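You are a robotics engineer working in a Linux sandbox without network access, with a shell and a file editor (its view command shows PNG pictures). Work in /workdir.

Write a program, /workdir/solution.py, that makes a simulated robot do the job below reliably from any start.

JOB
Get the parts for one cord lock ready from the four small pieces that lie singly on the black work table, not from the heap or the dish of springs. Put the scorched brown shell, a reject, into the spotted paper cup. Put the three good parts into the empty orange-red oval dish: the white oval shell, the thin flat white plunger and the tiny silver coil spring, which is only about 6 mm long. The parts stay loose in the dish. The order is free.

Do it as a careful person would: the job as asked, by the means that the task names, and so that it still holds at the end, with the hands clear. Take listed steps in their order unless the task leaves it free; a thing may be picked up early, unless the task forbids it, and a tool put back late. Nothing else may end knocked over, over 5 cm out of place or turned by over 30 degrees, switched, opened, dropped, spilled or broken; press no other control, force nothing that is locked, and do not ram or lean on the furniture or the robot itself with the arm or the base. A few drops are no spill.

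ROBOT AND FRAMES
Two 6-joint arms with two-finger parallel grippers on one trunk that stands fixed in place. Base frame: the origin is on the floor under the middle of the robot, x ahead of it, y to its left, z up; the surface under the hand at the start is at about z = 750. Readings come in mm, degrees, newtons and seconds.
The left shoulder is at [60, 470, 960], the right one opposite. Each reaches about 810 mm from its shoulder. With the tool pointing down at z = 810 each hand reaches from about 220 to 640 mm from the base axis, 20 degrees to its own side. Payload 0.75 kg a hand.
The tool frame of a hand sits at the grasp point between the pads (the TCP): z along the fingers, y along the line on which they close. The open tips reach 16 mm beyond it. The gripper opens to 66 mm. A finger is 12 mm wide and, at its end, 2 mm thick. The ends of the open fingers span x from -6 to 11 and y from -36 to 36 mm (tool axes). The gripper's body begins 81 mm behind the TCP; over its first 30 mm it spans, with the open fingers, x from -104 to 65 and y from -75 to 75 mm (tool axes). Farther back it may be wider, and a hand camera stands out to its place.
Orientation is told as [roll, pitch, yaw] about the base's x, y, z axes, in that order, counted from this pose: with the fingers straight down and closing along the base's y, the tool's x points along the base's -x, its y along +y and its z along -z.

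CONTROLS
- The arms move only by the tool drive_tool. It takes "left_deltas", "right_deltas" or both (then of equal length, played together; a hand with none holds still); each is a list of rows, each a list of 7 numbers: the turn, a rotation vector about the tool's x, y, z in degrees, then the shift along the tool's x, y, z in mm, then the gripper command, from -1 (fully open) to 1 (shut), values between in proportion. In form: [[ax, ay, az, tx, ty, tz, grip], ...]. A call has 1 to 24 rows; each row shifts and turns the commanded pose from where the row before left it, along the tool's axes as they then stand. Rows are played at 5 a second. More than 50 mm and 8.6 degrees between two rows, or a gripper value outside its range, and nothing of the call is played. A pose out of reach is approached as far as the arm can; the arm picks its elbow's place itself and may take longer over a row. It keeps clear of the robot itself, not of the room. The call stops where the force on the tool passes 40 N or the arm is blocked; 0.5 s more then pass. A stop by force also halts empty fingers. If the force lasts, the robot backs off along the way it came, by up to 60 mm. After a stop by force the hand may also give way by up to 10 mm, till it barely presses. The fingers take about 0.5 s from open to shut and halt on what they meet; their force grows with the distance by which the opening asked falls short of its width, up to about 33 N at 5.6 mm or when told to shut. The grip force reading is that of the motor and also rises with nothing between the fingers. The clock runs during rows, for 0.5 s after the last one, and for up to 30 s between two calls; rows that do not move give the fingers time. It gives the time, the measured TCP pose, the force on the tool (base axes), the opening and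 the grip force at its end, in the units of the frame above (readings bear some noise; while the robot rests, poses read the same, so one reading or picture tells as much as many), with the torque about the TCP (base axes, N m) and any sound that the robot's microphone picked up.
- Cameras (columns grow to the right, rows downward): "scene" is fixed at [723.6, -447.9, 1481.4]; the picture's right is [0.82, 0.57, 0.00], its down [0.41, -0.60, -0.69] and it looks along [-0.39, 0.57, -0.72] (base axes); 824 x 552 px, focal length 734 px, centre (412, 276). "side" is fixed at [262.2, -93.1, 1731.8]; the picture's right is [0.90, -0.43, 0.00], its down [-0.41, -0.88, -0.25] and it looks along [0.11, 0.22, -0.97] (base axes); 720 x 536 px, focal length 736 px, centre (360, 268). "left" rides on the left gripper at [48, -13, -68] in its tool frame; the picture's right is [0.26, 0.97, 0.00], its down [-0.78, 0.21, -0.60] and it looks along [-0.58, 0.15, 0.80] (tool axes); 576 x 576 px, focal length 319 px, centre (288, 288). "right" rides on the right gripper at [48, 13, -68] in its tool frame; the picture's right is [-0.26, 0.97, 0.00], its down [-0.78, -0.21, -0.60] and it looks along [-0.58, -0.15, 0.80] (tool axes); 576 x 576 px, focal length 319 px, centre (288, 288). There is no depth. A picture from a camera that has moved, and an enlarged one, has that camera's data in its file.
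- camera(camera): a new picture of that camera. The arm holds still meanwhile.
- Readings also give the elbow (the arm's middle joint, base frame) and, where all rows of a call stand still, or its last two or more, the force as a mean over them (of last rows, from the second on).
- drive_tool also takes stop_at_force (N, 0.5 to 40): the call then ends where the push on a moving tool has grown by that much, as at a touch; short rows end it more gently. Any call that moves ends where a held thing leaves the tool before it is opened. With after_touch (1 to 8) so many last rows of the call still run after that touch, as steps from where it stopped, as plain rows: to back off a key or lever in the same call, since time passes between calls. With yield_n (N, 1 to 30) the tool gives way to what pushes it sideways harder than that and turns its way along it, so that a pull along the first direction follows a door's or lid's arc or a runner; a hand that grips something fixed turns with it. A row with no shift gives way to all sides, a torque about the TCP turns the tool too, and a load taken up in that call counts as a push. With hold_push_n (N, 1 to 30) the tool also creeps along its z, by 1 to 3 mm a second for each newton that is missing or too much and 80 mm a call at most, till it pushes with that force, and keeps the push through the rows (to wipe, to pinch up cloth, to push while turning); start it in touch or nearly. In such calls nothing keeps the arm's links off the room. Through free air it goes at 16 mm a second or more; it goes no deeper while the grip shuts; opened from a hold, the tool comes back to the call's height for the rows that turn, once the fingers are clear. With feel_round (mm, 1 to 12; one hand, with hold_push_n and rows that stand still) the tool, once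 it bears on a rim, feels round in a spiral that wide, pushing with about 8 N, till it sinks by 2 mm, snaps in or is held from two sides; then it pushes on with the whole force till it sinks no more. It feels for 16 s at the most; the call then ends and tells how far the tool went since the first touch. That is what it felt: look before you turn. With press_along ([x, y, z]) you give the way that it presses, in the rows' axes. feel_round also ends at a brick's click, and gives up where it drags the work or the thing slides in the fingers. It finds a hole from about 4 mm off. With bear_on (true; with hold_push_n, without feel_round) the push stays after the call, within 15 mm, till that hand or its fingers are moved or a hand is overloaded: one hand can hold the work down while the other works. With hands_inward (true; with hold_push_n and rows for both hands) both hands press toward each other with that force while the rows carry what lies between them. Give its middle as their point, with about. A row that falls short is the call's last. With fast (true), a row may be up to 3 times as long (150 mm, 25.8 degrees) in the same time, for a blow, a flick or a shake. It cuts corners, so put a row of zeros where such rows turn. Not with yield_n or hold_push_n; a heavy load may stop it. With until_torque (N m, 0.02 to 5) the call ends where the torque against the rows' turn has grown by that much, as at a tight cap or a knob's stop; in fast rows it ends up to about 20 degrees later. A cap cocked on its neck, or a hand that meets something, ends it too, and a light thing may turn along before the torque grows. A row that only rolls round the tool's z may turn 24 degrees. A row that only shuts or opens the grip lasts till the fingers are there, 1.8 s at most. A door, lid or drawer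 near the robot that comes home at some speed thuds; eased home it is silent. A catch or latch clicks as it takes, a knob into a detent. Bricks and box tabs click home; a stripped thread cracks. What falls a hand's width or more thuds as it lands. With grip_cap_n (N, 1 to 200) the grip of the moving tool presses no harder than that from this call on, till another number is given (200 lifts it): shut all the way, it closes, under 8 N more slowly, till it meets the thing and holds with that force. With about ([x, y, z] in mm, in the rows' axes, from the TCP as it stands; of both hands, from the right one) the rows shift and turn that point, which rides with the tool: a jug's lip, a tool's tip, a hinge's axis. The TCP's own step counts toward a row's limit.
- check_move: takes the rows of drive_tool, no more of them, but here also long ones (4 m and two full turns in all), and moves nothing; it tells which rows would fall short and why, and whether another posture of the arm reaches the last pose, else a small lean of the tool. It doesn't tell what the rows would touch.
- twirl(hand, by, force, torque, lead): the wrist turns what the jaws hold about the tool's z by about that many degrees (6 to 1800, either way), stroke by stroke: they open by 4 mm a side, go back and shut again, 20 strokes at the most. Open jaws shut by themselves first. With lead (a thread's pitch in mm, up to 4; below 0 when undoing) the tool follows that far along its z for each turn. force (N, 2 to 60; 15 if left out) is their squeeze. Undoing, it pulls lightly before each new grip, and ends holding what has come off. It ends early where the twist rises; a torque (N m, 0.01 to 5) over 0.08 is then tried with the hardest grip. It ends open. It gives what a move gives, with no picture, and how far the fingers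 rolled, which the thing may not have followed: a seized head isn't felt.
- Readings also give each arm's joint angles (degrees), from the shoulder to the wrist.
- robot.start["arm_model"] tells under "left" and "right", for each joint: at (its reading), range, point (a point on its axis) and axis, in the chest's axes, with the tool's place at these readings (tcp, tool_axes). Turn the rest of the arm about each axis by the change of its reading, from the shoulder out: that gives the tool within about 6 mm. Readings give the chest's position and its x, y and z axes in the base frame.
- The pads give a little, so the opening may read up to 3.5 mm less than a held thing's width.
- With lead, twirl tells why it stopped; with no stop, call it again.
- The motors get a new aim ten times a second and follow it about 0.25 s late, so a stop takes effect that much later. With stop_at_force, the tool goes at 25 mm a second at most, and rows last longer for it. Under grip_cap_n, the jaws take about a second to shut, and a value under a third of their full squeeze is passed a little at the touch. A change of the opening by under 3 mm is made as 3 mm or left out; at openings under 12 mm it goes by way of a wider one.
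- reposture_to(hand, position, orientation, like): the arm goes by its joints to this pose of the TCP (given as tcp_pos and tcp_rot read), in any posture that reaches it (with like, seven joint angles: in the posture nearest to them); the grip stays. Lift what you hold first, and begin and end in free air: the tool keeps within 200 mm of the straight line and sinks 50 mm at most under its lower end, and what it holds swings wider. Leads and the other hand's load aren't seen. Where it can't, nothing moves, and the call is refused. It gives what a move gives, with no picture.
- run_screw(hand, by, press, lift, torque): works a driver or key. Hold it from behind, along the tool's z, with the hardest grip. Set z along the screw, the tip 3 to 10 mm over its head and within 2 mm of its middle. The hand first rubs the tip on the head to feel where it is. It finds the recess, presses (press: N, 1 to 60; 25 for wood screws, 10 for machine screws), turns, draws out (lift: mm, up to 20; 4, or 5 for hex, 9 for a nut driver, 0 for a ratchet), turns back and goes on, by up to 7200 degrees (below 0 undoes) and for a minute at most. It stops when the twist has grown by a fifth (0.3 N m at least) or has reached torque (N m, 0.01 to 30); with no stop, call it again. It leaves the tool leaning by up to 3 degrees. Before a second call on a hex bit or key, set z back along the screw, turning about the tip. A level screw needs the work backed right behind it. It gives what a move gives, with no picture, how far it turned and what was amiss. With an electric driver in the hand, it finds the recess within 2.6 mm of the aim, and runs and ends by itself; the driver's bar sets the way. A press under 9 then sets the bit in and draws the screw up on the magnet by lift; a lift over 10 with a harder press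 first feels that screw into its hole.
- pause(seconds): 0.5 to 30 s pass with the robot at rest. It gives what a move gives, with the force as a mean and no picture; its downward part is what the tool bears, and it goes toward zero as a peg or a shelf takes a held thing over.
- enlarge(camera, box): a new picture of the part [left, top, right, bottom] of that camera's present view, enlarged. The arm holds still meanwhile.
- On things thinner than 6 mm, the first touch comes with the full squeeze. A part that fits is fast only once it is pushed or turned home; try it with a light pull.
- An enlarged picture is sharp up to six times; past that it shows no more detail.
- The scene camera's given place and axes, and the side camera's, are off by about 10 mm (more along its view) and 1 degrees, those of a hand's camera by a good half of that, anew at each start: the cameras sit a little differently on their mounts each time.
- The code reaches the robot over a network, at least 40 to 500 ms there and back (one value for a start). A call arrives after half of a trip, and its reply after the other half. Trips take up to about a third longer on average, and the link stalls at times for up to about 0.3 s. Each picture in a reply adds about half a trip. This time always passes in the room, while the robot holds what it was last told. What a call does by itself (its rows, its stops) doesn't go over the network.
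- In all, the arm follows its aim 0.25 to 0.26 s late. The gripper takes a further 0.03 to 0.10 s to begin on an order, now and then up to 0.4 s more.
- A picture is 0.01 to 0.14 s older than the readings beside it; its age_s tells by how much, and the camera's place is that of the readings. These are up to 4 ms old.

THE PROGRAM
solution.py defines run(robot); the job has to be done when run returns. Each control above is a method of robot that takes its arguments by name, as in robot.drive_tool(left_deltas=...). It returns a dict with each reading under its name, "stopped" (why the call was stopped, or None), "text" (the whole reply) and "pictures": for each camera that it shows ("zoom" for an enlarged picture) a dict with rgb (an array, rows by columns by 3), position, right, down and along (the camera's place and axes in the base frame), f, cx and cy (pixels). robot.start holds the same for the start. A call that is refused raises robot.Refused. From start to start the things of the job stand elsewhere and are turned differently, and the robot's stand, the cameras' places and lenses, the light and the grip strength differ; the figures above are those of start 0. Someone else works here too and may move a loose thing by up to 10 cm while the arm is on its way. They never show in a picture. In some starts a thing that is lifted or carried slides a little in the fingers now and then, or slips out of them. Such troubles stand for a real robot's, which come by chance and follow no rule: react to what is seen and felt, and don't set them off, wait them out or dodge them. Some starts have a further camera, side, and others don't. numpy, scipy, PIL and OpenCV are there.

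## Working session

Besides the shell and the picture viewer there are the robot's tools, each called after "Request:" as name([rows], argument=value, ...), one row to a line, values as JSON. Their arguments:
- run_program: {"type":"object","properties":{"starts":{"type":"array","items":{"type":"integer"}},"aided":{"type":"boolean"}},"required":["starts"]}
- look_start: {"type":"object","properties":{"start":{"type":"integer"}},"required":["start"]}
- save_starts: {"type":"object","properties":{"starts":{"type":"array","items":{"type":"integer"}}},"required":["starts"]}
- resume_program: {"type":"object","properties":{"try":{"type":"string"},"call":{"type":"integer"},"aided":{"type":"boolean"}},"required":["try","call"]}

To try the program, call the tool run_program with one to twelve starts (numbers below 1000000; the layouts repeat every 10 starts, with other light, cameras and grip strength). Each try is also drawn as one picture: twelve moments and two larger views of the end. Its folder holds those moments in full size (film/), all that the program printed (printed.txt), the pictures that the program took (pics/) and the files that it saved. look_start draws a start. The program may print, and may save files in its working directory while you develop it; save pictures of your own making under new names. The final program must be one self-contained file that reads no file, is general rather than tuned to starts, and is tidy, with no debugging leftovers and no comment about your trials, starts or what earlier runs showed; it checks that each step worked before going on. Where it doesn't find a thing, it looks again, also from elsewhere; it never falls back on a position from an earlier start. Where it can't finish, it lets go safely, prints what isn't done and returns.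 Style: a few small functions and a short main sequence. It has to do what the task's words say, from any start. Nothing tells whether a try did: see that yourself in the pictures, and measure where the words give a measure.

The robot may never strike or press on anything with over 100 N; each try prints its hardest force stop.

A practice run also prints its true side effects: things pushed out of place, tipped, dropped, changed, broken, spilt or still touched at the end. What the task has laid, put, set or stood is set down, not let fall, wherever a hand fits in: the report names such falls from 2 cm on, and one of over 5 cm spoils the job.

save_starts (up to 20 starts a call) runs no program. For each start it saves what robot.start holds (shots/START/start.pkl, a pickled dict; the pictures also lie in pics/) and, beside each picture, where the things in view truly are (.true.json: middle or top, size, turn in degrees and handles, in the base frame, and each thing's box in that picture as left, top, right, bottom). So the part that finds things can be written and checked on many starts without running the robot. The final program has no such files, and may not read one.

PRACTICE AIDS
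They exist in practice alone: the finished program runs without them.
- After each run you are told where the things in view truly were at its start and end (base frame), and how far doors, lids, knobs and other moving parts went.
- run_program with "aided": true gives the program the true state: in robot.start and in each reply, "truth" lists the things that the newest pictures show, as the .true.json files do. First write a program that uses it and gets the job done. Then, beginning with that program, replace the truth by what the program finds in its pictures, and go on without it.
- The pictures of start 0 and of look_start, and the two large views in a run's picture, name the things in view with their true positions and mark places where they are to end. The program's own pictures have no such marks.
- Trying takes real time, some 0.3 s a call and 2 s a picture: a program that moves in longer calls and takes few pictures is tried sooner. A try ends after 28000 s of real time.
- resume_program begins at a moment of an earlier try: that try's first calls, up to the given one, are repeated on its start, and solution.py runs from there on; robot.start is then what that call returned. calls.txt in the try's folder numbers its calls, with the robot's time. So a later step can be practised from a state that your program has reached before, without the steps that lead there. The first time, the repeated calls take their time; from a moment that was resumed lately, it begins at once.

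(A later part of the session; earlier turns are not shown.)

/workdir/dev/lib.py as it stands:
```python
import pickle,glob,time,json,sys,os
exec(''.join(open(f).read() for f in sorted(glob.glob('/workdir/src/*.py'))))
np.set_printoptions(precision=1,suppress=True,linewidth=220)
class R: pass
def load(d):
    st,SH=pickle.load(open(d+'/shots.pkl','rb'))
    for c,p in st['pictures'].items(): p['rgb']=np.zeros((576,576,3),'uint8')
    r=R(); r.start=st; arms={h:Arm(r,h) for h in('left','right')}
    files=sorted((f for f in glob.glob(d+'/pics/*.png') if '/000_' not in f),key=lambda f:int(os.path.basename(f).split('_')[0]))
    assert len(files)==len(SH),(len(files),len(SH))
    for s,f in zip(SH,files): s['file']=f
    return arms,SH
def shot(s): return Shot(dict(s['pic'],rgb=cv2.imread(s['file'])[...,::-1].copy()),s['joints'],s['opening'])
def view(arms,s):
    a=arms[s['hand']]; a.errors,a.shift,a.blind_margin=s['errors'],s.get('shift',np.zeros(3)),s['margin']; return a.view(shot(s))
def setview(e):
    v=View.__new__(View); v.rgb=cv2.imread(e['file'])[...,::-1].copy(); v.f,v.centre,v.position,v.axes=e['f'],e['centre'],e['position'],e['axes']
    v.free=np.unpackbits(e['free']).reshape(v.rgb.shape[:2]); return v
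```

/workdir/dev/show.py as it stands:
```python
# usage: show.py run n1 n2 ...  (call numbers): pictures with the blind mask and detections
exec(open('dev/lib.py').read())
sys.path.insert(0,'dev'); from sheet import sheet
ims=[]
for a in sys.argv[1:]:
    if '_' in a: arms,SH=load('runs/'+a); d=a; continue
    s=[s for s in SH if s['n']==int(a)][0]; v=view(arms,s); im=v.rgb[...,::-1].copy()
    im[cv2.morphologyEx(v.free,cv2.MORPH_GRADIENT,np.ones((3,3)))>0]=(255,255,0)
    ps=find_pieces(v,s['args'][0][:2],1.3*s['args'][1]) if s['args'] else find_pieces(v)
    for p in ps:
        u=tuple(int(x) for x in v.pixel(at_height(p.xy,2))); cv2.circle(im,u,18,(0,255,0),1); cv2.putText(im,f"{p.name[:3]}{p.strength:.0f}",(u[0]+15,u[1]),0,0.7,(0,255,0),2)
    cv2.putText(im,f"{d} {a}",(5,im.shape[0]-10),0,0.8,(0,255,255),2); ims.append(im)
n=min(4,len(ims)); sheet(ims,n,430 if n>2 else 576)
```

Request:
run_program(starts=[29,31,32,36,37,10], aided=true)

```text
start 29: the program ran to its end; ended at 377 s after 288 calls; force stops 0; side effects: none; picture: runs/012_start29/film.png
truly, at the start (base frame, mm): scorched reject shell middle [550.0, 30.0, 754.0], turned 90.0 degrees; spotted paper cup middle [617.0, 42.0, 788.0], turned -177.0 degrees; cord lock shell middle [370.0, 120.0, 754.0], turned 180.0 degrees; orange dish middle [430.0, -70.0, 763.0], turned 90.0 degrees; cord lock plunger middle [290.0, -110.0, 752.0], turned 0.0 degrees; bench scale tare button middle [534.0, -185.0, 769.0], slid to -0.0 (shut 0.0, open 2.0); bench scale middle [620.0, -130.0, 759.0], turned -90.0 degrees; parts scoop middle [598.0, -262.0, 771.0], turned 180.0 degrees
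truly, at the end (base frame, mm): scorched reject shell middle [622.0, 41.0, 758.0], turned 84.0 degrees; spotted paper cup middle [617.0, 42.0, 788.0], turned -177.0 degrees; cord lock shell middle [426.0, -29.0, 758.0], turned 150.0 degrees; orange dish middle [430.0, -70.0, 763.0], turned 90.0 degrees; cord lock plunger middle [429.0, -108.0, 756.0], turned 0.0 degrees; small spring middle [426.0, -76.0, 755.0], turned 90.0 degrees; spring stock bag middle [572.0, -445.0, 761.0]; shell stock bag middle [569.0, -552.0, 766.0]; bench scale tare button middle [534.0, -185.0, 769.0], slid to -0.0 (shut 0.0, open 2.0); parts scoop middle [598.0, -262.0, 771.0], turned 180.0 degrees; plastic tub middle [605.0, -650.0, 793.0], turned 90.0 degrees
truly, parts that move: bench scale tare button slides from 0 (shut) to 2 (open) mm: -0 at the start, -0 to -0 on the way, -0 at the end; work lamp switch slides from 0 (shut) to 2 (open) mm: -0 at the start, -0 to -0 on the way, -0 at the end
All four pieces are in place.

start 31: the program ran to its end; ended at 584 s after 448 calls; force stops 0; side effects: none; picture: runs/012_start31/film.png
truly, at the start (base frame, mm): scorched reject shell middle [500.0, 80.0, 754.0], turned 90.0 degrees; spotted paper cup middle [436.0, 232.0, 788.0], turned 27.0 degrees; cord lock shell middle [320.0, 170.0, 754.0], turned 180.0 degrees; orange dish middle [338.0, -74.0, 763.0], turned 82.0 degrees; cord lock plunger middle [240.0, -60.0, 752.0], turned 0.0 degrees; bench scale tare button middle [484.0, -135.0, 769.0], slid to -0.0 (shut 0.0, open 2.0); bench scale middle [570.0, -80.0, 759.0], turned -90.0 degrees; parts scoop middle [548.0, -212.0, 771.0], turned 180.0 degrees; spring stock bag middle [522.0, -395.0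, 761.0]
truly, at the end (base frame, mm): scorched reject shell middle [435.0, 241.0, 758.0], turned 93.0 degrees; spotted paper cup middle [435.0, 233.0, 788.0], turned 27.0 degrees; cord lock shell middle [355.0, -32.0, 758.0], turned 171.0 degrees; orange dish middle [349.0, -72.0, 763.0], turned 82.0 degrees; cord lock plunger middle [343.0, -112.0, 756.0], turned 0.0 degrees; spring stock bag middle [522.0, -395.0, 761.0]; shell stock bag middle [519.0, -502.0, 766.0]; plastic tub middle [555.0, -600.0, 793.0], turned 90.0 degrees; parts scoop middle [548.0, -212.0, 771.0], turned 180.0 degrees; bench scale tare button middle [484.0, -135.0, 769.0], slid to -0.0 (shut 0.0, open 2.0); clear cup middle [655.0, -415.0, 785.0], turned 90.0 degrees; lid middle [280.0, -800.0, 809.0], turned 90.0 degrees; cord lock plunger middle [630.0, -576.0, 752.0], turned 50.0 degrees; lidded box middle [280.0, -800.0, 780.0], turned 90.0 degrees; cord lock plunger middle [635.0, -617.0, 752.0], turned 70.0 degrees
truly, parts that move: bench scale tare button slides from 0 (shut) to 2 (open) mm: -0 at the start, -0 to -0 on the way, -0 at the end; work lamp switch slides from 0 (shut) to 2 (open) mm: -0 at the start, -0 to -0 on the way, -0 at the end
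With the spring: staged drop.
With the reject: staged drop.
With the reject: the reject is not where it was.
With the spring: the place is out of reach.
With the spring: the spring is not where it was.
All four pieces are in place.

start 32: the program ran to its end; ended at 567 s after 517 calls; force stops 0; side effects: none; picture: runs/012_start32/film.png
truly, at the start (base frame, mm): scorched reject shell middle [500.0, 130.0, 754.0], turned 90.0 degrees; spotted paper cup middle [429.0, 149.0, 788.0], turned -114.0 degrees; cord lock shell middle [320.0, 220.0, 754.0], turned -180.0 degrees; orange dish middle [327.0, -42.0, 763.0], turned 91.0 degrees; cord lock plunger middle [240.0, -10.0, 752.0], turned 0.0 degrees; bench scale tare button middle [484.0, -85.0, 769.0], slid to -0.0 (shut 0.0, open 2.0); bench scale middle [570.0, -30.0, 759.0], turned -90.0 degrees; parts scoop middle [548.0, -162.0, 771.0], turned -180.0 degrees; spring stock bag middle [522.0, -345.0, 761.0]
truly, at the end (base frame, mm): scorched reject shell middle [425.0, 154.0, 758.0], turned 97.0 degrees; spotted paper cup middle [429.0, 149.0, 788.0], turned -114.0 degrees; cord lock shell middle [301.0, -43.0, 758.0], turned -3.0 degrees; orange dish middle [327.0, -42.0, 763.0], turned 91.0 degrees; cord lock plunger middle [328.0, -89.0, 756.0], turned -10.0 degrees; small spring middle [325.0, -42.0, 755.0], turned 84.0 degrees; shell stock bag middle [519.0, -451.0, 766.0]; spring stock bag middle [522.0, -345.0, 761.0]; plastic tub middle [555.0, -550.0, 793.0], turned 90.0 degrees; lid middle [280.0, -750.0, 809.0], turned 90.0 degrees; lidded box middle [280.0, -750.0, 780.0], turned 90.0 degrees; clear cup middle [655.0, -365.0, 785.0], turned 90.0 degrees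; cord lock plunger middle [630.0, -526.0, 752.0], turned 50.0 degrees; parts scoop middle [548.0, -162.0, 771.0], turned -180.0 degrees; bench scale tare button middle [484.0, -85.0, 769.0], slid to -0.0 (shut 0.0, open 2.0)
truly, parts that move: bench scale tare button slides from 0 (shut) to 2 (open) mm: -0 at the start, -0 to -0 on the way, -0 at the end; work lamp switch slides from 0 (shut) to 2 (open) mm: -0 at the start, -0 to -0 on the way, -0 at the end
With the shell: staged drop.
With the plunger: staged drop.
With the plunger: the fingertips did not come to rest.
With the plunger: the fingertips did not come to rest.
With the plunger: the fingertips did not come to rest.
All four pieces are in place.

start 36: the program ran to its end; ended at 336 s after 316 calls; force stops 0; side effects: none; picture: runs/012_start36/film.png
truly, at the start (base frame, mm): scorched reject shell middle [500.0, 80.0, 754.0], turned 90.0 degrees; spotted paper cup middle [524.0, 179.0, 788.0], turned 141.0 degrees; cord lock shell middle [320.0, 170.0, 754.0], turned -180.0 degrees; orange dish middle [380.0, -20.0, 763.0], turned 90.0 degrees; cord lock plunger middle [240.0, -60.0, 752.0], turned 0.0 degrees; bench scale tare button middle [484.0, -135.0, 769.0], slid to -0.0 (shut 0.0, open 2.0); work lamp middle [730.0, 61.0, 978.0], turned 0.0 degrees; bench scale middle [570.0, -80.0, 759.0], turned -90.0 degrees; parts scoop middle [548.0, -212.0, 771.0], turned -180.0 degrees
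truly, at the end (base frame, mm): scorched reject shell middle [518.0, 178.0, 758.0], turned 174.0 degrees; spotted paper cup middle [522.0, 179.0, 788.0], turned 142.0 degrees; cord lock shell middle [378.0, 19.0, 758.0], turned 168.0 degrees; orange dish middle [380.0, -22.0, 763.0], turned 90.0 degrees; cord lock plunger middle [381.0, -59.0, 756.0], turned 1.0 degrees; small spring middle [348.0, -26.0, 755.0], turned 91.0 degrees; spring stock bag middle [522.0, -395.0, 761.0]; shell stock bag middle [519.0, -501.0, 766.0]; plastic tub middle [555.0, -600.0, 793.0], turned 90.0 degrees; parts scoop middle [548.0, -212.0, 771.0], turned -180.0 degrees; bench scale tare button middle [484.0, -135.0, 769.0], slid to -0.0 (shut 0.0, open 2.0); clear cup middle [655.0, -415.0, 785.0], turned 90.0 degrees; lid middle [280.0, -800.0, 809.0], turned 90.0 degrees; lidded box middle [280.0, -800.0, 780.0], turned 90.0 degrees; cord lock plunger middle [630.0, -576.0, 752.0], turned 50.0 degrees
truly, parts that move: bench scale tare button slides from 0 (shut) to 2 (open) mm: -0 at the start, -0 to -0 on the way, -0 at the end; work lamp switch slides from 0 (shut) to 2 (open) mm: -0 at the start, -0 to -0 on the way, -0 at the end
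With the spring: staged drop.
With the reject: staged drop.
All four pieces are in place.

start 37: the program ran to its end; ended at 435 s after 420 calls; force stops 0; side effects: none; picture: runs/012_start37/film.png
truly, at the start (base frame, mm): scorched reject shell middle [550.0, 30.0, 754.0], turned 90.0 degrees; spotted paper cup middle [591.0, 124.0, 788.0], turned 31.0 degrees; cord lock shell middle [370.0, 120.0, 754.0], turned -180.0 degrees; orange dish middle [430.0, -70.0, 763.0], turned 90.0 degrees; cord lock plunger middle [290.0, -110.0, 752.0], turned 0.0 degrees; bench scale tare button middle [534.0, -185.0, 769.0], slid to -0.0 (shut 0.0, open 2.0); bench scale middle [620.0, -130.0, 759.0], turned -90.0 degrees; parts scoop middle [598.0, -262.0, 771.0], turned -180.0 degrees
truly, at the end (base frame, mm): scorched reject shell middle [496.0, 129.0, 758.0], turned 89.0 degrees; spotted paper cup middle [510.0, 130.0, 788.0], turned 39.0 degrees; cord lock shell middle [404.0, -45.0, 758.0], turned 119.0 degrees; orange dish middle [445.0, -62.0, 763.0], turned 107.0 degrees; cord lock plunger middle [445.0, -110.0, 756.0], turned 107.0 degrees; small spring middle [428.0, -36.0, 755.0], turned 2.0 degrees; spring stock bag middle [572.0, -445.0, 761.0]; shell stock bag middle [569.0, -551.0, 766.0]; bench scale tare button middle [534.0, -185.0, 769.0], slid to -0.0 (shut 0.0, open 2.0); parts scoop middle [598.0, -262.0, 771.0], turned -180.0 degrees; plastic tub middle [605.0, -650.0, 793.0], turned 90.0 degrees
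truly, parts that move: bench scale tare button slides from 0 (shut) to 2 (open) mm: -0 at the start, -0 to -0 on the way, -0 at the end; work lamp switch slides from 0 (shut) to 2 (open) mm: -0 at the start, -0 to -0 on the way, -0 at the end
With the plunger: staged drop.
With the plunger: the plunger is not in the fingers.
With the plunger: the plunger is not in the fingers.
With the spring: staged drop.
All four pieces are in place.

start 10: the program ran to its end; ended at 537 s after 471 calls; force stops 0; side effects: none; picture: runs/012_start10/film.png
truly, at the start (base frame, mm): scorched reject shell middle [550.0, 30.0, 754.0], turned 90.0 degrees; spotted paper cup middle [600.0, 116.0, 788.0], turned -15.0 degrees; cord lock shell middle [370.0, 120.0, 754.0], turned -180.0 degrees; orange dish middle [426.0, -56.0, 763.0], turned -89.0 degrees; cord lock plunger middle [290.0, -110.0, 752.0], turned 0.0 degrees; bench scale tare button middle [534.0, -185.0, 769.0], slid to -0.0 (shut 0.0, open 2.0)
truly, at the end (base frame, mm): scorched reject shell middle [670.0, 73.0, 754.0], turned -13.0 degrees; spotted paper cup middle [515.0, 124.0, 788.0], turned -4.0 degrees; cord lock shell middle [423.0, -13.0, 758.0], turned 139.0 degrees; orange dish middle [427.0, -57.0, 763.0], turned -88.0 degrees; cord lock plunger middle [428.0, -92.0, 756.0], turned 0.0 degrees; spring stock bag middle [572.0, -445.0, 761.0]; shell stock bag middle [569.0, -551.0, 766.0]; bench scale tare button middle [534.0, -185.0, 769.0], slid to -0.0 (shut 0.0, open 2.0); parts scoop middle [598.0, -262.0, 771.0], turned -180.0 degrees; plastic tub middle [605.0, -650.0, 793.0], turned 90.0 degrees
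truly, parts that move: bench scale tare button slides from 0 (shut) to 2 (open) mm: -0 at the start, -0 to -0 on the way, -0 at the end; work lamp switch slides from 0 (shut) to 2 (open) mm: -0 at the start, -0 to -0 on the way, -0 at the end
With the reject: the left arm was stopped: stopped in row 3 (left hand): the held thing left the tool; the commanded pose is now the measured one.
With the reject: the reject is not where it was.
With the reject: the reject is not where it was.
With the reject: the reject is not where it was.
With the reject: the reject is not where it was.
With the reject: the reject is not where it was.
With the reject: the reject is not where it was.
With the reject: the reject is not where it was.
With the reject: the reject is not where it was.
With the reject: the reject is not where it was.
With the reject: the reject is not where it was.
With the reject: the reject is not where it was.
Not in place: reject
```

```bash
cd /workdir && awk '$1>=195 && $1<=310' runs/012_start10/log.txt | grep -v "  lift\|  open\|plan_release" | cut -c1-180 | awk '!/  step/ || $1>225' | head -150
```

```text
195 202s put_in_dish right spring -> True cpu0.1
199 206s     shot r 35
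199 206s spot right dish -> dish[422. -61.] 92 s0.87 err[-5. -4.] cpu0.2
199 206s look_into dish ->  cpu0.2
200 206s     shot r 36 [424.4 -58.4 752. ] 32
200 206s close_look right spring -> spring[422.  -64.3] w5.1@90/12.5 s16.4 err[-3.  -2.3] cpu0.0
200 206s in_place spring -> True cpu0.3
200 206s settle spring -> True cpu2.4
204 216s     shot l 37
204 216s find_cup -> cup[593.4 112.1]  s1.00 err[-6.6 -3.9] cpu0.5
204 216s spot left cup -> cup[593.4 112.1]  s1.00 err[-6.6 -3.9] cpu0.5
204 216s look_into cup ->  cpu0.5
204 216s brown_in_cup cup[593.4 112.1]  s1.00 err[-6.6 -3.9] -> False cpu0.0
204 216s in_place reject -> False cpu0.5
204 216s plan_grasp right reject -> plan right c26.1 tip[551.   28.5 750. ] aim[15.6 28.6 72. ] o32.7 cpu0.1
204 216s plan_grasp left reject -> plan left c23.5 tip[551.   28.5 750. ] aim[ 20.8 -18.7 -42. ] o37.2 cpu0.2
204 216s plan_grasp left reject -> plan left c23.5 tip[551.   28.5 750. ] aim[ 20.8 -18.7 -42. ] o37.2 cpu0.2
206 225s TRUTH cup [600. 116. 788.] -> [510. 136. 788.]
209 227s     shot l 38
209 227s spot left dish -> None cpu0.2
209 227s find_cup -> cup[538.1 -90.4]  s0.70 err[  28.1 -226.4] cpu0.5
209 227s spot left cup -> None cpu0.5
210 227s     shot l 39 [551.   28.5 752. ] 32
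210 227s close_look left reject -> reject[545.1  24.4] w16.9@0/23.3 s1.0 err[-4.9 -5.6] cpu0.0
210 227s plan_grasp left reject -> plan left c18.7 tip[545.1  24.4 750. ] aim[ 17.8 -16.1 -42. ] o36.9 cpu0.2
215 233s     shot l 40 [545.1  24.4 752. ] 32
215 233s close_look left reject -> reject[546.1  23.1] w17.4@0/23.3 s1.0 err[-3.9 -6.9] cpu0.0
228 243s reach_for reject -> plan left c18.7 tip[545.1  24.4 750. ] aim[ 17.8 -16.1 -42. ] o36.9 cpu2.9
235 249s     step l to [549.1  22.9 794. ] [ 18.  -16.2 -41.8] err [ 0.2  0.1 -0.3] [ 0.2 -0.2 -0. ] h41.4 f [ 16.7 -15.3  -7.4] w19.4
235 249s take left reject -> None cpu0.0
236 252s TRUTH reject [552.  31. 793.] -> [670.  73. 754.]
236 252s STOPPED stopped in row 3 (left hand): the held thing left the tool; the commanded pose is now the measured one
236 252s put_in_cup left reject TROUBLE the left arm was stopped: stopped in row 3 (left hand): the held thing left the tool; the commanded pose is now the measured one
239 260s     step l to [568.1 130.3 897.5] [ 12.  -12.2 114. ] err [ -2.4   0.3 -16.7] [-1.6  0.4 -0.4] h126.6 f [ 18.6 -11.3  -3.5] w65.8
240 260s     shot l 41
240 260s find_cup -> cup[502.4 130.8]  s1.00 err[-7.6 -5.2] cpu0.6
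240 260s spot left cup -> cup[502.4 130.8]  s1.00 err[-7.6 -5.2] cpu0.6
242 263s     step l to [491.5 155.4 898.3] [  6.5 -14.6 114. ] err [ 2.6 -0.2  3. ] [ 0.6 -0.2  0.4] h149.5 f [ 19.5 -12.    0.1] w65.8
243 263s     shot l 42
243 263s find_cup -> cup[502.9 129.9]  s1.00 err[-7.1 -6.1] cpu0.6
243 263s spot left cup -> cup[502.9 129.9]  s1.00 err[-7.1 -6.1] cpu0.6
243 263s look_into cup ->  cpu1.3
243 263s brown_in_cup cup[502.9 129.9]  s1.00 err[-7.1 -6.1] -> False cpu0.0
243 263s in_place reject -> False cpu1.3
246 271s     step l to [488.5  59.  937.9] [ 17.3 -10.  -30. ] err [-0.7  0.8 20.4] [ 1.4 -0.9  0.6] h206.2 f [-19.6  19.6  -6. ] w65.8
247 272s     step l to [488.5  59.  937.9] [ 17.3 -10.  -30. ] err [-0.7  0.3  2.3] [ 0.2  0.3 -0.5] h188.1 f [-9.8  9.2  0.4] w65.8
248 272s     shot l 43
249 272s     shot l 44 [665.8  71.  752. ] 32
249 272s close_look left reject -> reject[665.4  71.2] w16.9@78/23.0 s1.0 err[-4.6 -1.8] cpu0.0
249 272s spot left reject -> reject[665.4  71.2] w16.9@78/23.0 s1.0 err[-4.6 -1.8] cpu0.3
249 272s search reject -> None cpu0.3
249 272s plan_grasp right reject -> plan right cinf tip[665.4  71.2 750. ] aim[ 1.   2.1 -0.1] o32.4 cpu0.0
249 272s plan_grasp left reject -> plan left c26.3 tip[665.4  71.2 750. ] aim[ 41.8 -13.6 -18. ] o32.4 cpu0.0
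249 272s plan_grasp left reject -> plan left c26.3 tip[665.4  71.2 750. ] aim[ 41.8 -13.6 -18. ] o32.4 cpu0.0
251 277s     step l to [559.7 105.5 865. ] [ 41.8 -13.6 -18. ] err [-1.9 -4.9 -5.6] [-0.7  1.3  0. ] h105.3 f [ 9.3 -9.9  0.4] w32.8
252 277s     shot l 45
252 277s spot left dish -> None cpu0.2
252 277s find_cup -> cup[509.5 129.9]  s0.56 err[-0.5 -6.1] cpu0.5
252 277s spot left cup -> None cpu0.5
253 277s     shot l 46 [665.4  71.2 752. ] 32
253 277s close_look left reject -> reject[672.6  72.4] w16.9@87/25.4 s1.0 err[ 2.6 -0.6] cpu0.0
253 277s plan_grasp left reject -> plan left c29.1 tip[672.6  72.4 750. ] aim[ 45.7 -14.8 -18. ] o32.4 cpu0.0
255 280s     step l to [566.9 106.7 850. ] [ 45.7 -14.8 -18. ] err [ 0.9 -2.6  8.5] [ 0.4 -0.1  0.5] h104.2 f [ 3.6 -5.6  2.6] w32.8
256 281s     step l to [626.1  87.5 794. ] [ 45.7 -14.8 -18. ] err [-2.7  2.3 -2. ] [-0.1 -0.2 -0.7] h37.8 f [-15.8  12.1   6.2] w32.8
257 281s     shot l 47 [672.6  72.4 752. ] 32
257 281s close_look left reject -> None cpu0.0
257 281s reach_for reject TROUBLE the reject is not where it was
259 284s     step l to [623.9  88.9 865. ] [ 45.4 -15.1 -18.6] err [ -4.1   3.9 -30.5] [-1.9  1.5 -0.3] h79.9 f [-2.8  2.  -8.4] w65.8
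260 285s     step l to [623.9  88.9 865. ] [ 45.4 -15.1 -18.6] err [ 0.3  2.5 -0.4] [0.3 0.6 0.4] h110.2 f [-0.5  0.9 -9.1] w65.8
261 288s     step l to [502.2 152.7 899. ] [ -3.6 -12.9  48. ] err [2.5 1.8 5.7] [ 0.7 -2.9 -1.2] h148.2 f [-7.6  2.4 -6.9] w65.8
262 288s     shot l 48
262 288s find_cup -> cup[503.4 127.5]  s1.00 err[-7.6 -6.5] cpu0.6
262 288s spot left cup -> cup[503.4 127.5]  s1.00 err[-7.6 -6.5] cpu0.6
262 288s look_into cup ->  cpu0.6
262 288s brown_in_cup cup[503.4 127.5]  s1.00 err[-7.6 -6.5] -> False cpu0.0
262 288s in_place reject -> False cpu0.6
264 293s     step l to [591.2 119.3 926.6] [ 24.2 -14.  -30. ] err [-0.6  2.8 18.9] [0.4 1.2 0.9] h192.4 f [-23.7  15.8  -3.2] w65.8
265 293s     shot l 49
266 293s     shot l 50 [664.2  69.7 752. ] 32
266 293s close_look left reject -> reject[663.8  70. ] w16.9@81/23.9 s1.0 err[-6.2 -3. ] cpu0.1
266 293s spot left reject -> reject[663.8  70. ] w16.9@81/23.9 s1.0 err[-6.2 -3. ] cpu0.4
266 293s search reject -> None cpu0.4
266 293s plan_grasp right reject -> plan right cinf tip[663.8  70.  750. ] aim[ 1.   2.1 -0.1] o32.4 cpu0.0
266 293s plan_grasp left reject -> plan left c26.3 tip[663.8  70.  750. ] aim[ 41.8 -13.6 -18. ] o32.4 cpu0.0
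266 293s plan_grasp left reject -> plan left c26.3 tip[663.8  70.  750. ] aim[ 41.8 -13.6 -18. ] o32.4 cpu0.0
268 298s     step l to [558.2 104.3 865. ] [ 41.8 -13.6 -18. ] err [  0.2  -2.7 -16.4] [-1.6  1.2 -0.3] h94.7 f [ 16.3 -13.2  -5. ] w32.8
269 298s     shot l 51
269 298s spot left dish -> None cpu0.2
269 298s find_cup -> cup[602.2 119.1]  s0.61 err[ 91.2 -14.9] cpu0.5
269 298s spot left cup -> None cpu0.5
270 298s     shot l 52 [663.8  70.  752. ] 32
270 298s close_look left reject -> reject[672.4  71.9] w16.9@84/25.2 s1.0 err[ 2.4 -1.1] cpu0.1
270 298s plan_grasp left reject -> plan left c29.3 tip[672.4  71.9 750. ] aim[ 45.7 -14.8 -18. ] o32.4 cpu0.0
272 301s     step l to [566.8 106.3 850. ] [ 45.7 -14.8 -18. ] err [-2.6 -3.7 -2.5] [-0.4  0.5  0.4] h93.4 f [ 14.3 -14.8  -7.4] w32.8
273 302s     step l to [625.9  87.  794. ] [ 45.7 -14.8 -18. ] err [ 0.2 -0.9 23. ] [ 1.4 -1.1 -0.4] h62.7 f [-16.1  13.3   5.8] w32.8
274 303s     step l to [625.9  87.  794. ] [ 45.7 -14.8 -18. ] err [ 1.1 -0.7  0. ] [ 0.1 -0.4  0. ] h39.8 f [-17.1  14.    6.6] w32.8
275 303s     shot l 53 [672.4  71.9 752. ] 32
275 303s close_look left reject -> None cpu0.0
275 303s reach_for reject TROUBLE the reject is not where it was
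277 306s     step l to [627.   86.7 865. ] [ 45.6 -15.1 -18. ] err [ -4.3   4.2 -32.2] [-1.9  1.5 -0.3] h78.5 f [-2.1  2.8 -8.9] w65.8
278 307s     step l to [627.   86.7 865. ] [ 45.6 -15.1 -18. ] err [-0.2  2.1 -0.4] [0.1 0.5 0.2] h110.5 f [-1.   1.9 -9.8] w65.8
279 310s     step l to [502.7 150.3 899. ] [ -3.6 -12.9  48. ] err [1.8 1.3 3.5] [ 0.5 -3.  -1.2] h146.0 f [-7.7  3.8 -7.8] w65.8
280 310s     shot l 54
280 310s find_cup -> cup[505.3 124.6]  s1.00 err[-6.7 -6.4] cpu0.6
280 310s spot left cup -> cup[505.3 124.6]  s1.00 err[-6.7 -6.4] cpu0.6
280 310s look_into cup ->  cpu0.6
280 310s brown_in_cup cup[505.3 124.6]  s1.00 err[-6.7 -6.4] -> False cpu0.0
280 310s in_place reject -> False cpu0.6
282 315s     step l to [591.1 118.9 926.6] [ 24.2 -14.  -30. ] err [ 0.3  2.1 22.7] [1.2 1.2 1.2] h196.1 f [-23.9  15.5  -4.4] w65.8
283 316s     step l to [591.1 118.9 926.6] [ 24.2 -14.  -30. ] err [ 1.3 -3.7  6.1] [ 0.9 -0.5 -0.9] h179.7 f [-4.2  2.1  3.5] w65.8
284 316s     shot l 55
285 316s     shot l 56 [663.9  69.6 752. ] 32
285 316s close_look left reject -> reject[663.8  69.9] w16.9@78/23.7 s1.0 err[-6.2 -3.1] cpu0.1
285 316s spot left reject -> reject[663.8  69.9] w16.9@78/23.7 s1.0 err[-6.2 -3.1] cpu0.4
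285 316s search reject -> None cpu0.4
285 316s plan_grasp right reject -> plan right cinf tip[663.8  69.9 750. ] aim[ 1.   2.1 -0.1] o32.4 cpu0.0
285 316s plan_grasp left reject -> plan left c26.4 tip[663.8  69.9 750. ] aim[ 41.8 -13.6 -18. ] o32.4 cpu0.0
285 316s plan_grasp left reject -> plan left c26.4 tip[663.8  69.9 750. ] aim[ 41.8 -13.6 -18. ] o32.4 cpu0.0
287 321s     step l to [558.2 104.2 865. ] [ 41.8 -13.6 -18. ] err [ -1.4   0.4 -22.8] [-2.3  1.7 -0.2] h88.2 f [ 17.  -15.1  -7. ] w32.8
288 322s     step l to [558.2 104.2 865. ] [ 41.8 -13.6 -18. ] err [0.1 0.5 1. ] [0.6 0.3 0.2] h112.1 f [ 16.8 -13.3  -5. ] w32.8
289 322s     shot l 57
289 322s spot left dish -> None cpu0.2
289 322s find_cup -> cup[513. 127.]  s0.60 err[ 1. -4.] cpu0.6
289 322s spot left cup -> None cpu0.6
290 322s     shot l 58 [663.8  69.9 752. ] 32
290 322s close_look left reject -> reject[672.6  72.8] w16.6@87/24.7 s1.0 err[ 2.6 -0.2] cpu0.1
290 322s plan_grasp left reject -> plan left c29.4 tip[672.6  72.8 750. ] aim[ 45.7 -14.8 -18. ] o32.2 cpu0.0
292 325s     step l to [567.  107.1 850. ] [ 45.7 -14.8 -18. ] err [ 1.8 -6.2 24.8] [ 1.6 -1.5  0.2] h120.3 f [ 4.4 -5.3  3.8] w32.8
293 326s     step l to [567.  107.1 850. ] [ 45.7 -14.8 -18. ] err [ 0.1 -0.7  3.8] [ 0.3 -0.3 -0.2] h99.7 f [-0.4 -1.7  3.5] w32.8
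294 327s     step l to [626.1  87.9 794. ] [ 45.7 -14.8 -18. ] err [-4.2  2.7 -7.6] [-0.9  0.4 -0.2] h32.3 f [-15.8  13.1   6.8] w32.8
295 328s     step l to [626.1  87.9 794. ] [ 45.7 -14.8 -18. ] err [ 0.   0.9 -2.5] [-0.1  0.1 -0.2] h37.4 f [-14.6  12.    6.6] w32.8
296 328s     shot l 59 [672.6  72.8 752. ] 32
296 328s close_look left reject -> None cpu0.0
296 328s reach_for reject TROUBLE the reject is not where it was
298 330s     step l to [627.2  88.2 865. ] [ 45.8 -14.8 -17.6] err [ -4.    4.2 -30.2] [-2.1  1.7 -0.4] h80.3 f [-2.5  2.2 -9.1] w65.8
299 331s     step l to [627.2  88.2 865. ] [ 45.8 -14.8 -17.6] err [0.5 1.6 1.1] [0.2 0.4 0.3] h112.0 f [ 4.1 -3.4 -7.2] w65.8
300 335s     step l to [502.2 147.1 899. ] [ -2.2 -13.2  54. ] err [-0.2  1.6 -3. ] [ 0.2 -2.5 -1.4] h139.9 f [-3.7  1.4 -9.1] w65.8
301 335s     shot l 60
301 335s find_cup -> cup[507.2 121.2]  s1.00 err[-6.8 -6.8] cpu0.5
301 335s spot left cup -> cup[507.2 121.2]  s1.00 err[-6.8 -6.8] cpu0.5
301 335s look_into cup ->  cpu0.6
301 335s brown_in_cup cup[507.2 121.2]  s1.00 err[-6.8 -6.8] -> False cpu0.0
301 335s in_place reject -> False cpu0.6
303 340s     step l to [591.3 119.7 926.6] [ 24.2 -14.  -30. ] err [ 0.1  3.5 26.5] [1.2 0.7 1. ] h200.1 f [-22.8  16.2  -4. ] w65.8
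304 341s     step l to [591.3 119.7 926.6] [ 24.2 -14.  -30. ] err [ 3.9 -3.7  6.7] [ 0.9 -0.4 -0.5] h180.4 f [ 5.4 -2.9  6.6] w65.8
305 341s     shot l 61
306 341s     shot l 62 [664.   69.1 752. ] 32
306 341s close_look left reject -> reject[663.8  69.7] w16.9@81/23.7 s1.0 err[-6.2 -3.3] cpu0.1
306 341s spot left reject -> reject[663.8  69.7] w16.9@81/23.7 s1.0 err[-6.2 -3.3] cpu0.4
306 341s search reject -> None cpu0.4
```

```bash
cd /workdir && python3 dev/show.py 012_start10 209 248 252 253 257 275; grep -n "^23[0-9] " runs/012_start10/calls.txt | cut -c1-400; grep "^23[0-9] " runs/012_start10/log.txt | cut -c1-200;  head -3 runs/012_start10/calls.txt | cut -c1-300
```

```text
230:230 245.0 s drive_tool
231:231 245.8 s drive_tool
232:232 246.6 s drive_tool
233:233 247.4 s drive_tool
234:234 248.2 s drive_tool
235:235 249.2 s drive_tool
236:236 252.5 s drive_tool
237:237 253.9 s drive_tool
238:238 259.5 s drive_tool
239:239 260.5 s drive_tool
234 248s     lift [1.6 0.2 3.7] 5 push-7.9
235 249s     step l to [549.1  22.9 794. ] [ 18.  -16.2 -41.8] err [ 0.2  0.1 -0.3] [ 0.2 -0.2 -0. ] h41.4 f [ 16.7 -15.3  -7.4] w19.4
235 249s take left reject -> None cpu0.0
235 249s plan_release left reject 19.4 -> plan left c31.9 tip[597.8 108.9 808.8] aim[ 19.4 -14.1 -36. ] o24.4 cpu1.4
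236 252s TRUTH reject [552.  31. 793.] -> [670.  73. 754.]
236 252s STOPPED stopped in row 3 (left hand): the held thing left the tool; the commanded pose is now the measured one
236 252s put_in_cup left reject TROUBLE the left arm was stopped: stopped in row 3 (left hand): the held thing left the tool; the commanded pose is now the measured one
237 254s     open l 66.0 -> 65.8 0.1 h109.3
239 260s     step l to [568.1 130.3 897.5] [ 12.  -12.2 114. ] err [ -2.4   0.3 -16.7] [-1.6  0.4 -0.4] h126.6 f [ 18.6 -11.3  -3.5] w65.8
1 3.0 s drive_tool
2 4.0 s drive_tool
3 5.6 s drive_tool
```

View /workdir/pics/v.png

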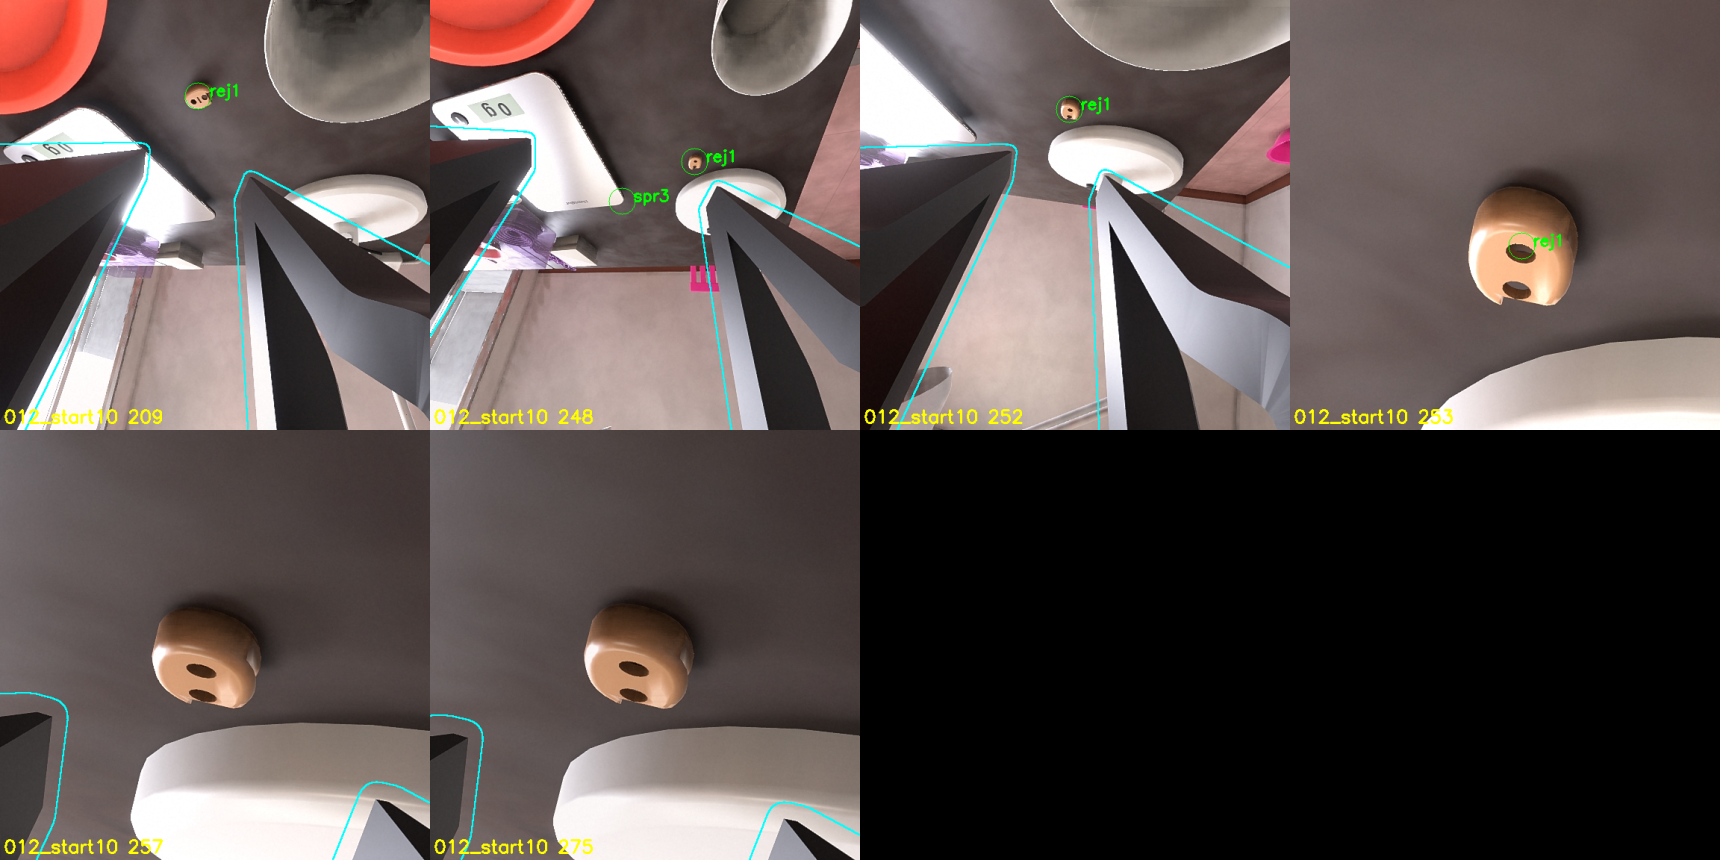

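```bash
cd /workdir && grep -B14 -A2 "STOPPED" runs/010_start19/log.txt | cut -c1-190; echo; grep -B22 "STOPPED" runs/012_start10/log.txt | cut -c1-190; echo; grep -h "TRUTH cup" runs/*/log.txt; grep -c . /dev/null; for d in runs/00[89]* runs/01*; do grep -H -B3 "take .* reject" $d/log.txt | grep "open" | head -1 | awk '{print $1,$7}'; done | sed 's#runs/##; s#/log.txt-[0-9]*##' | tr '\n' ';'
```

```text
224 304s     step l to [548.   21.4 750.8] [ 22.7 -16.5 -36. ] err [ 1.  -0.5  2.5] [0.3 0.  0.5] h0.7 f [ 13.9 -13.9   7.6] w36.7
225 305s     step l to [548.   21.4 750.8] [ 22.7 -16.5 -36. ] err [ 0.9 -0.5  2.5] [ 0.2 -0.2  0.1] h0.7 f [ 18.7 -19.5   8.5] w36.3
226 306s     step l to [548.   21.4 750.8] [ 22.7 -16.5 -36. ] err [ 0.8 -0.3  2.5] [ 0.2 -0.2  0.1] h0.7 f [ 11.6 -11.7   8.5] w36.3
227 307s     step l to [548.   21.4 750.8] [ 22.7 -16.5 -36. ] err [ 0.5 -0.1  2.6] [ 0.1 -0.1 -0. ] h0.8 f [-1.5  0.8  9.9] w36.7
231 311s     lift [-0.7  1.1 -0.1] 4 push1.4
231 311s reach_for reject -> plan left c19.5 tip[545.9  21.5 750. ] aim[ 22.7 -16.5 -36. ] o36.7 cpu1.3
232 313s     open l 0.0 -> 19.1 32.8 h0.9
235 316s     lift [-1.1  1.7  0.3] 3 push-3.2
236 317s     step l to [545.3  23.5 794. ] [ 22.  -16.  -36.5] err [ -4.5   6.  -19.8] [-1.4  1.5 -0.1] h21.7 f [ 10.7 -11.1  -8.6] w19.5
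237 318s     step l to [545.3  23.5 794. ] [ 22.  -16.  -36.5] err [-1.3  2.4 -1. ] [-0.4  0.1  0.2] h40.6 f [ 3.4 -4.5 -8.4] w19.5
237 318s take left reject -> None cpu0.0
237 318s plan_release left reject 19.5 -> plan left c46.4 tip[617.6  30.1 812.9] aim[ 29.1 -21.2 -36. ] o24.5 cpu0.1
238 320s     step l to [544.   25.9 865. ] [ 21.6 -15.9 -36.4] err [-0.2  0.6 -1. ] [-0.   0.2  0.2] h111.5 f [-0.1  0.6 -8.4] w19.5
239 322s TRUTH reject [548.  34. 864.] -> [598. 113. 754.]
239 322s STOPPED stopped in row 3 (left hand): the held thing left the tool; the commanded pose is now the measured one
239 322s put_in_cup left reject TROUBLE the left arm was stopped: stopped in row 3 (left hand): the held thing left the tool; the commanded pose is now the measured one
240 324s     open l 66.0 -> 65.9 0.0 h161.9

212 230s     step l to [512.   54.2 850. ] [ 17.8 -16.1 -42. ] err [ 0.5  0.4 22.1] [ 1.7 -1.5 -0. ] h119.6 f [-18.5  16.7  -0.6] w37.1
213 231s     step l to [512.   54.2 850. ] [ 17.8 -16.1 -42. ] err [-0.1 -0.4  0.4] [-0.4 -0.1 -0.2] h98.1 f [-18.   15.8   0.5] w37.1
214 233s     step l to [530.5  37.5 794. ] [ 17.8 -16.1 -42. ] err [-0.3  1.  -1.1] [-0.5  0.2 -0.3] h40.7 f [-15.4  12.9   3.8] w37.1
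215 233s     shot l 40 [545.1  24.4 752. ] 32
215 233s close_look left reject -> reject[546.1  23.1] w17.4@0/23.3 s1.0 err[-3.9 -6.9] cpu0.0
216 234s     step l to [546.1  23.1 783.9] [ 17.8 -16.1 -42. ] err [ 1.6 -0.5  0.1] [0.5 0.1 0.3] h31.7 f [-24.5  22.2   3.3] w37.1
217 234s     step l to [546.1  23.1 775.1] [ 17.8 -16.1 -42. ] err [ 0.8 -2.1  3.6] [ 0.1 -0.2 -0.1] h26.4 f [-3.1  2.3  4.9] w37.1
218 235s     step l to [546.1  23.1 769.9] [ 17.8 -16.1 -42. ] err [ 0.5 -1.3  2. ] [ 0.1 -0.1 -0.3] h19.6 f [ 6.  -5.1  5.1] w37.1
219 236s     step l to [546.1  23.1 765.4] [ 17.8 -16.1 -42. ] err [-0.7 -0.4 -1.2] [-0.1  0.2 -0.1] h11.9 f [-0.8 -0.1  5.1] w37.1
220 237s     step l to [546.1  23.1 760.2] [ 17.8 -16.1 -42. ] err [-1.3  0.3 -0.9] [-0.3  0.3 -0.1] h7.1 f [-4.   2.6  5.6] w37.1
221 238s     step l to [546.1  23.1 756.8] [ 17.8 -16.1 -42. ] err [ 0.3 -0.5 -0.3] [ 0.3 -0.3 -0. ] h4.3 f [ 0.2 -1.6  5. ] w37.1
222 238s     step l to [546.1  23.1 754. ] [ 17.8 -16.1 -42. ] err [ 0.2 -0.1  0.5] [ 0.4 -0.2  0.2] h2.3 f [-18.7  15.4   4.8] w37.1
223 239s     step l to [546.1  23.1 752. ] [ 17.8 -16.1 -42. ] err [ 0.3 -0.1  2.5] [ 0.3 -0.3  0.1] h2.3 f [-21.6  18.3   8.7] w37.1
224 240s     step l to [546.1  23.1 752.1] [ 17.8 -16.1 -42. ] err [ 0.3 -0.2  2.5] [-0.  -0.   0.2] h2.2 f [-26.3  22.6  10.5] w37.1
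228 243s     lift [ 1.3 -0.4  0.5] 4 push-0.4
228 243s reach_for reject -> plan left c18.7 tip[545.1  24.4 750. ] aim[ 17.8 -16.1 -42. ] o36.9 cpu2.9
229 244s     open l 0.0 -> 19.4 32.8 h2.5
234 248s     lift [1.6 0.2 3.7] 5 push-7.9
235 249s     step l to [549.1  22.9 794. ] [ 18.  -16.2 -41.8] err [ 0.2  0.1 -0.3] [ 0.2 -0.2 -0. ] h41.4 f [ 16.7 -15.3  -7.4] w19.4
235 249s take left reject -> None cpu0.0
235 249s plan_release left reject 19.4 -> plan left c31.9 tip[597.8 108.9 808.8] aim[ 19.4 -14.1 -36. ] o24.4 cpu1.4
236 252s TRUTH reject [552.  31. 793.] -> [670.  73. 754.]
236 252s STOPPED stopped in row 3 (left hand): the held thing left the tool; the commanded pose is now the measured one

207 274s TRUTH cup [617.  42. 788.] -> [643.  99. 788.]
206 225s TRUTH cup [600. 116. 788.] -> [510. 136. 788.]
330 347s TRUTH cup [591. 124. 788.] -> [509. 123. 788.]
0
008_start0 19.7;008_start2 16.4;008_start9 19.2;009_start3 15.3;009_start4 15.4;009_start5 15.5;009_start8 0.0;010_start11 15.5;010_start13 15.5;010_start16 15.7;010_start18 15.8;010_start19 19.5;011_start10 19.7;011_start12 15.7;011_start14 15.6;011_start15 15.6;011_start17 19.5;011_start21 15.8;011_start22 19.2;011_start23 15.6;011_start24 15.8;011_start26 15.8;011_start29 19.4;012_start10 19.4;012_start29 19.4;012_start31 15.6;012_start36 15.8;012_start37 21.9;
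```

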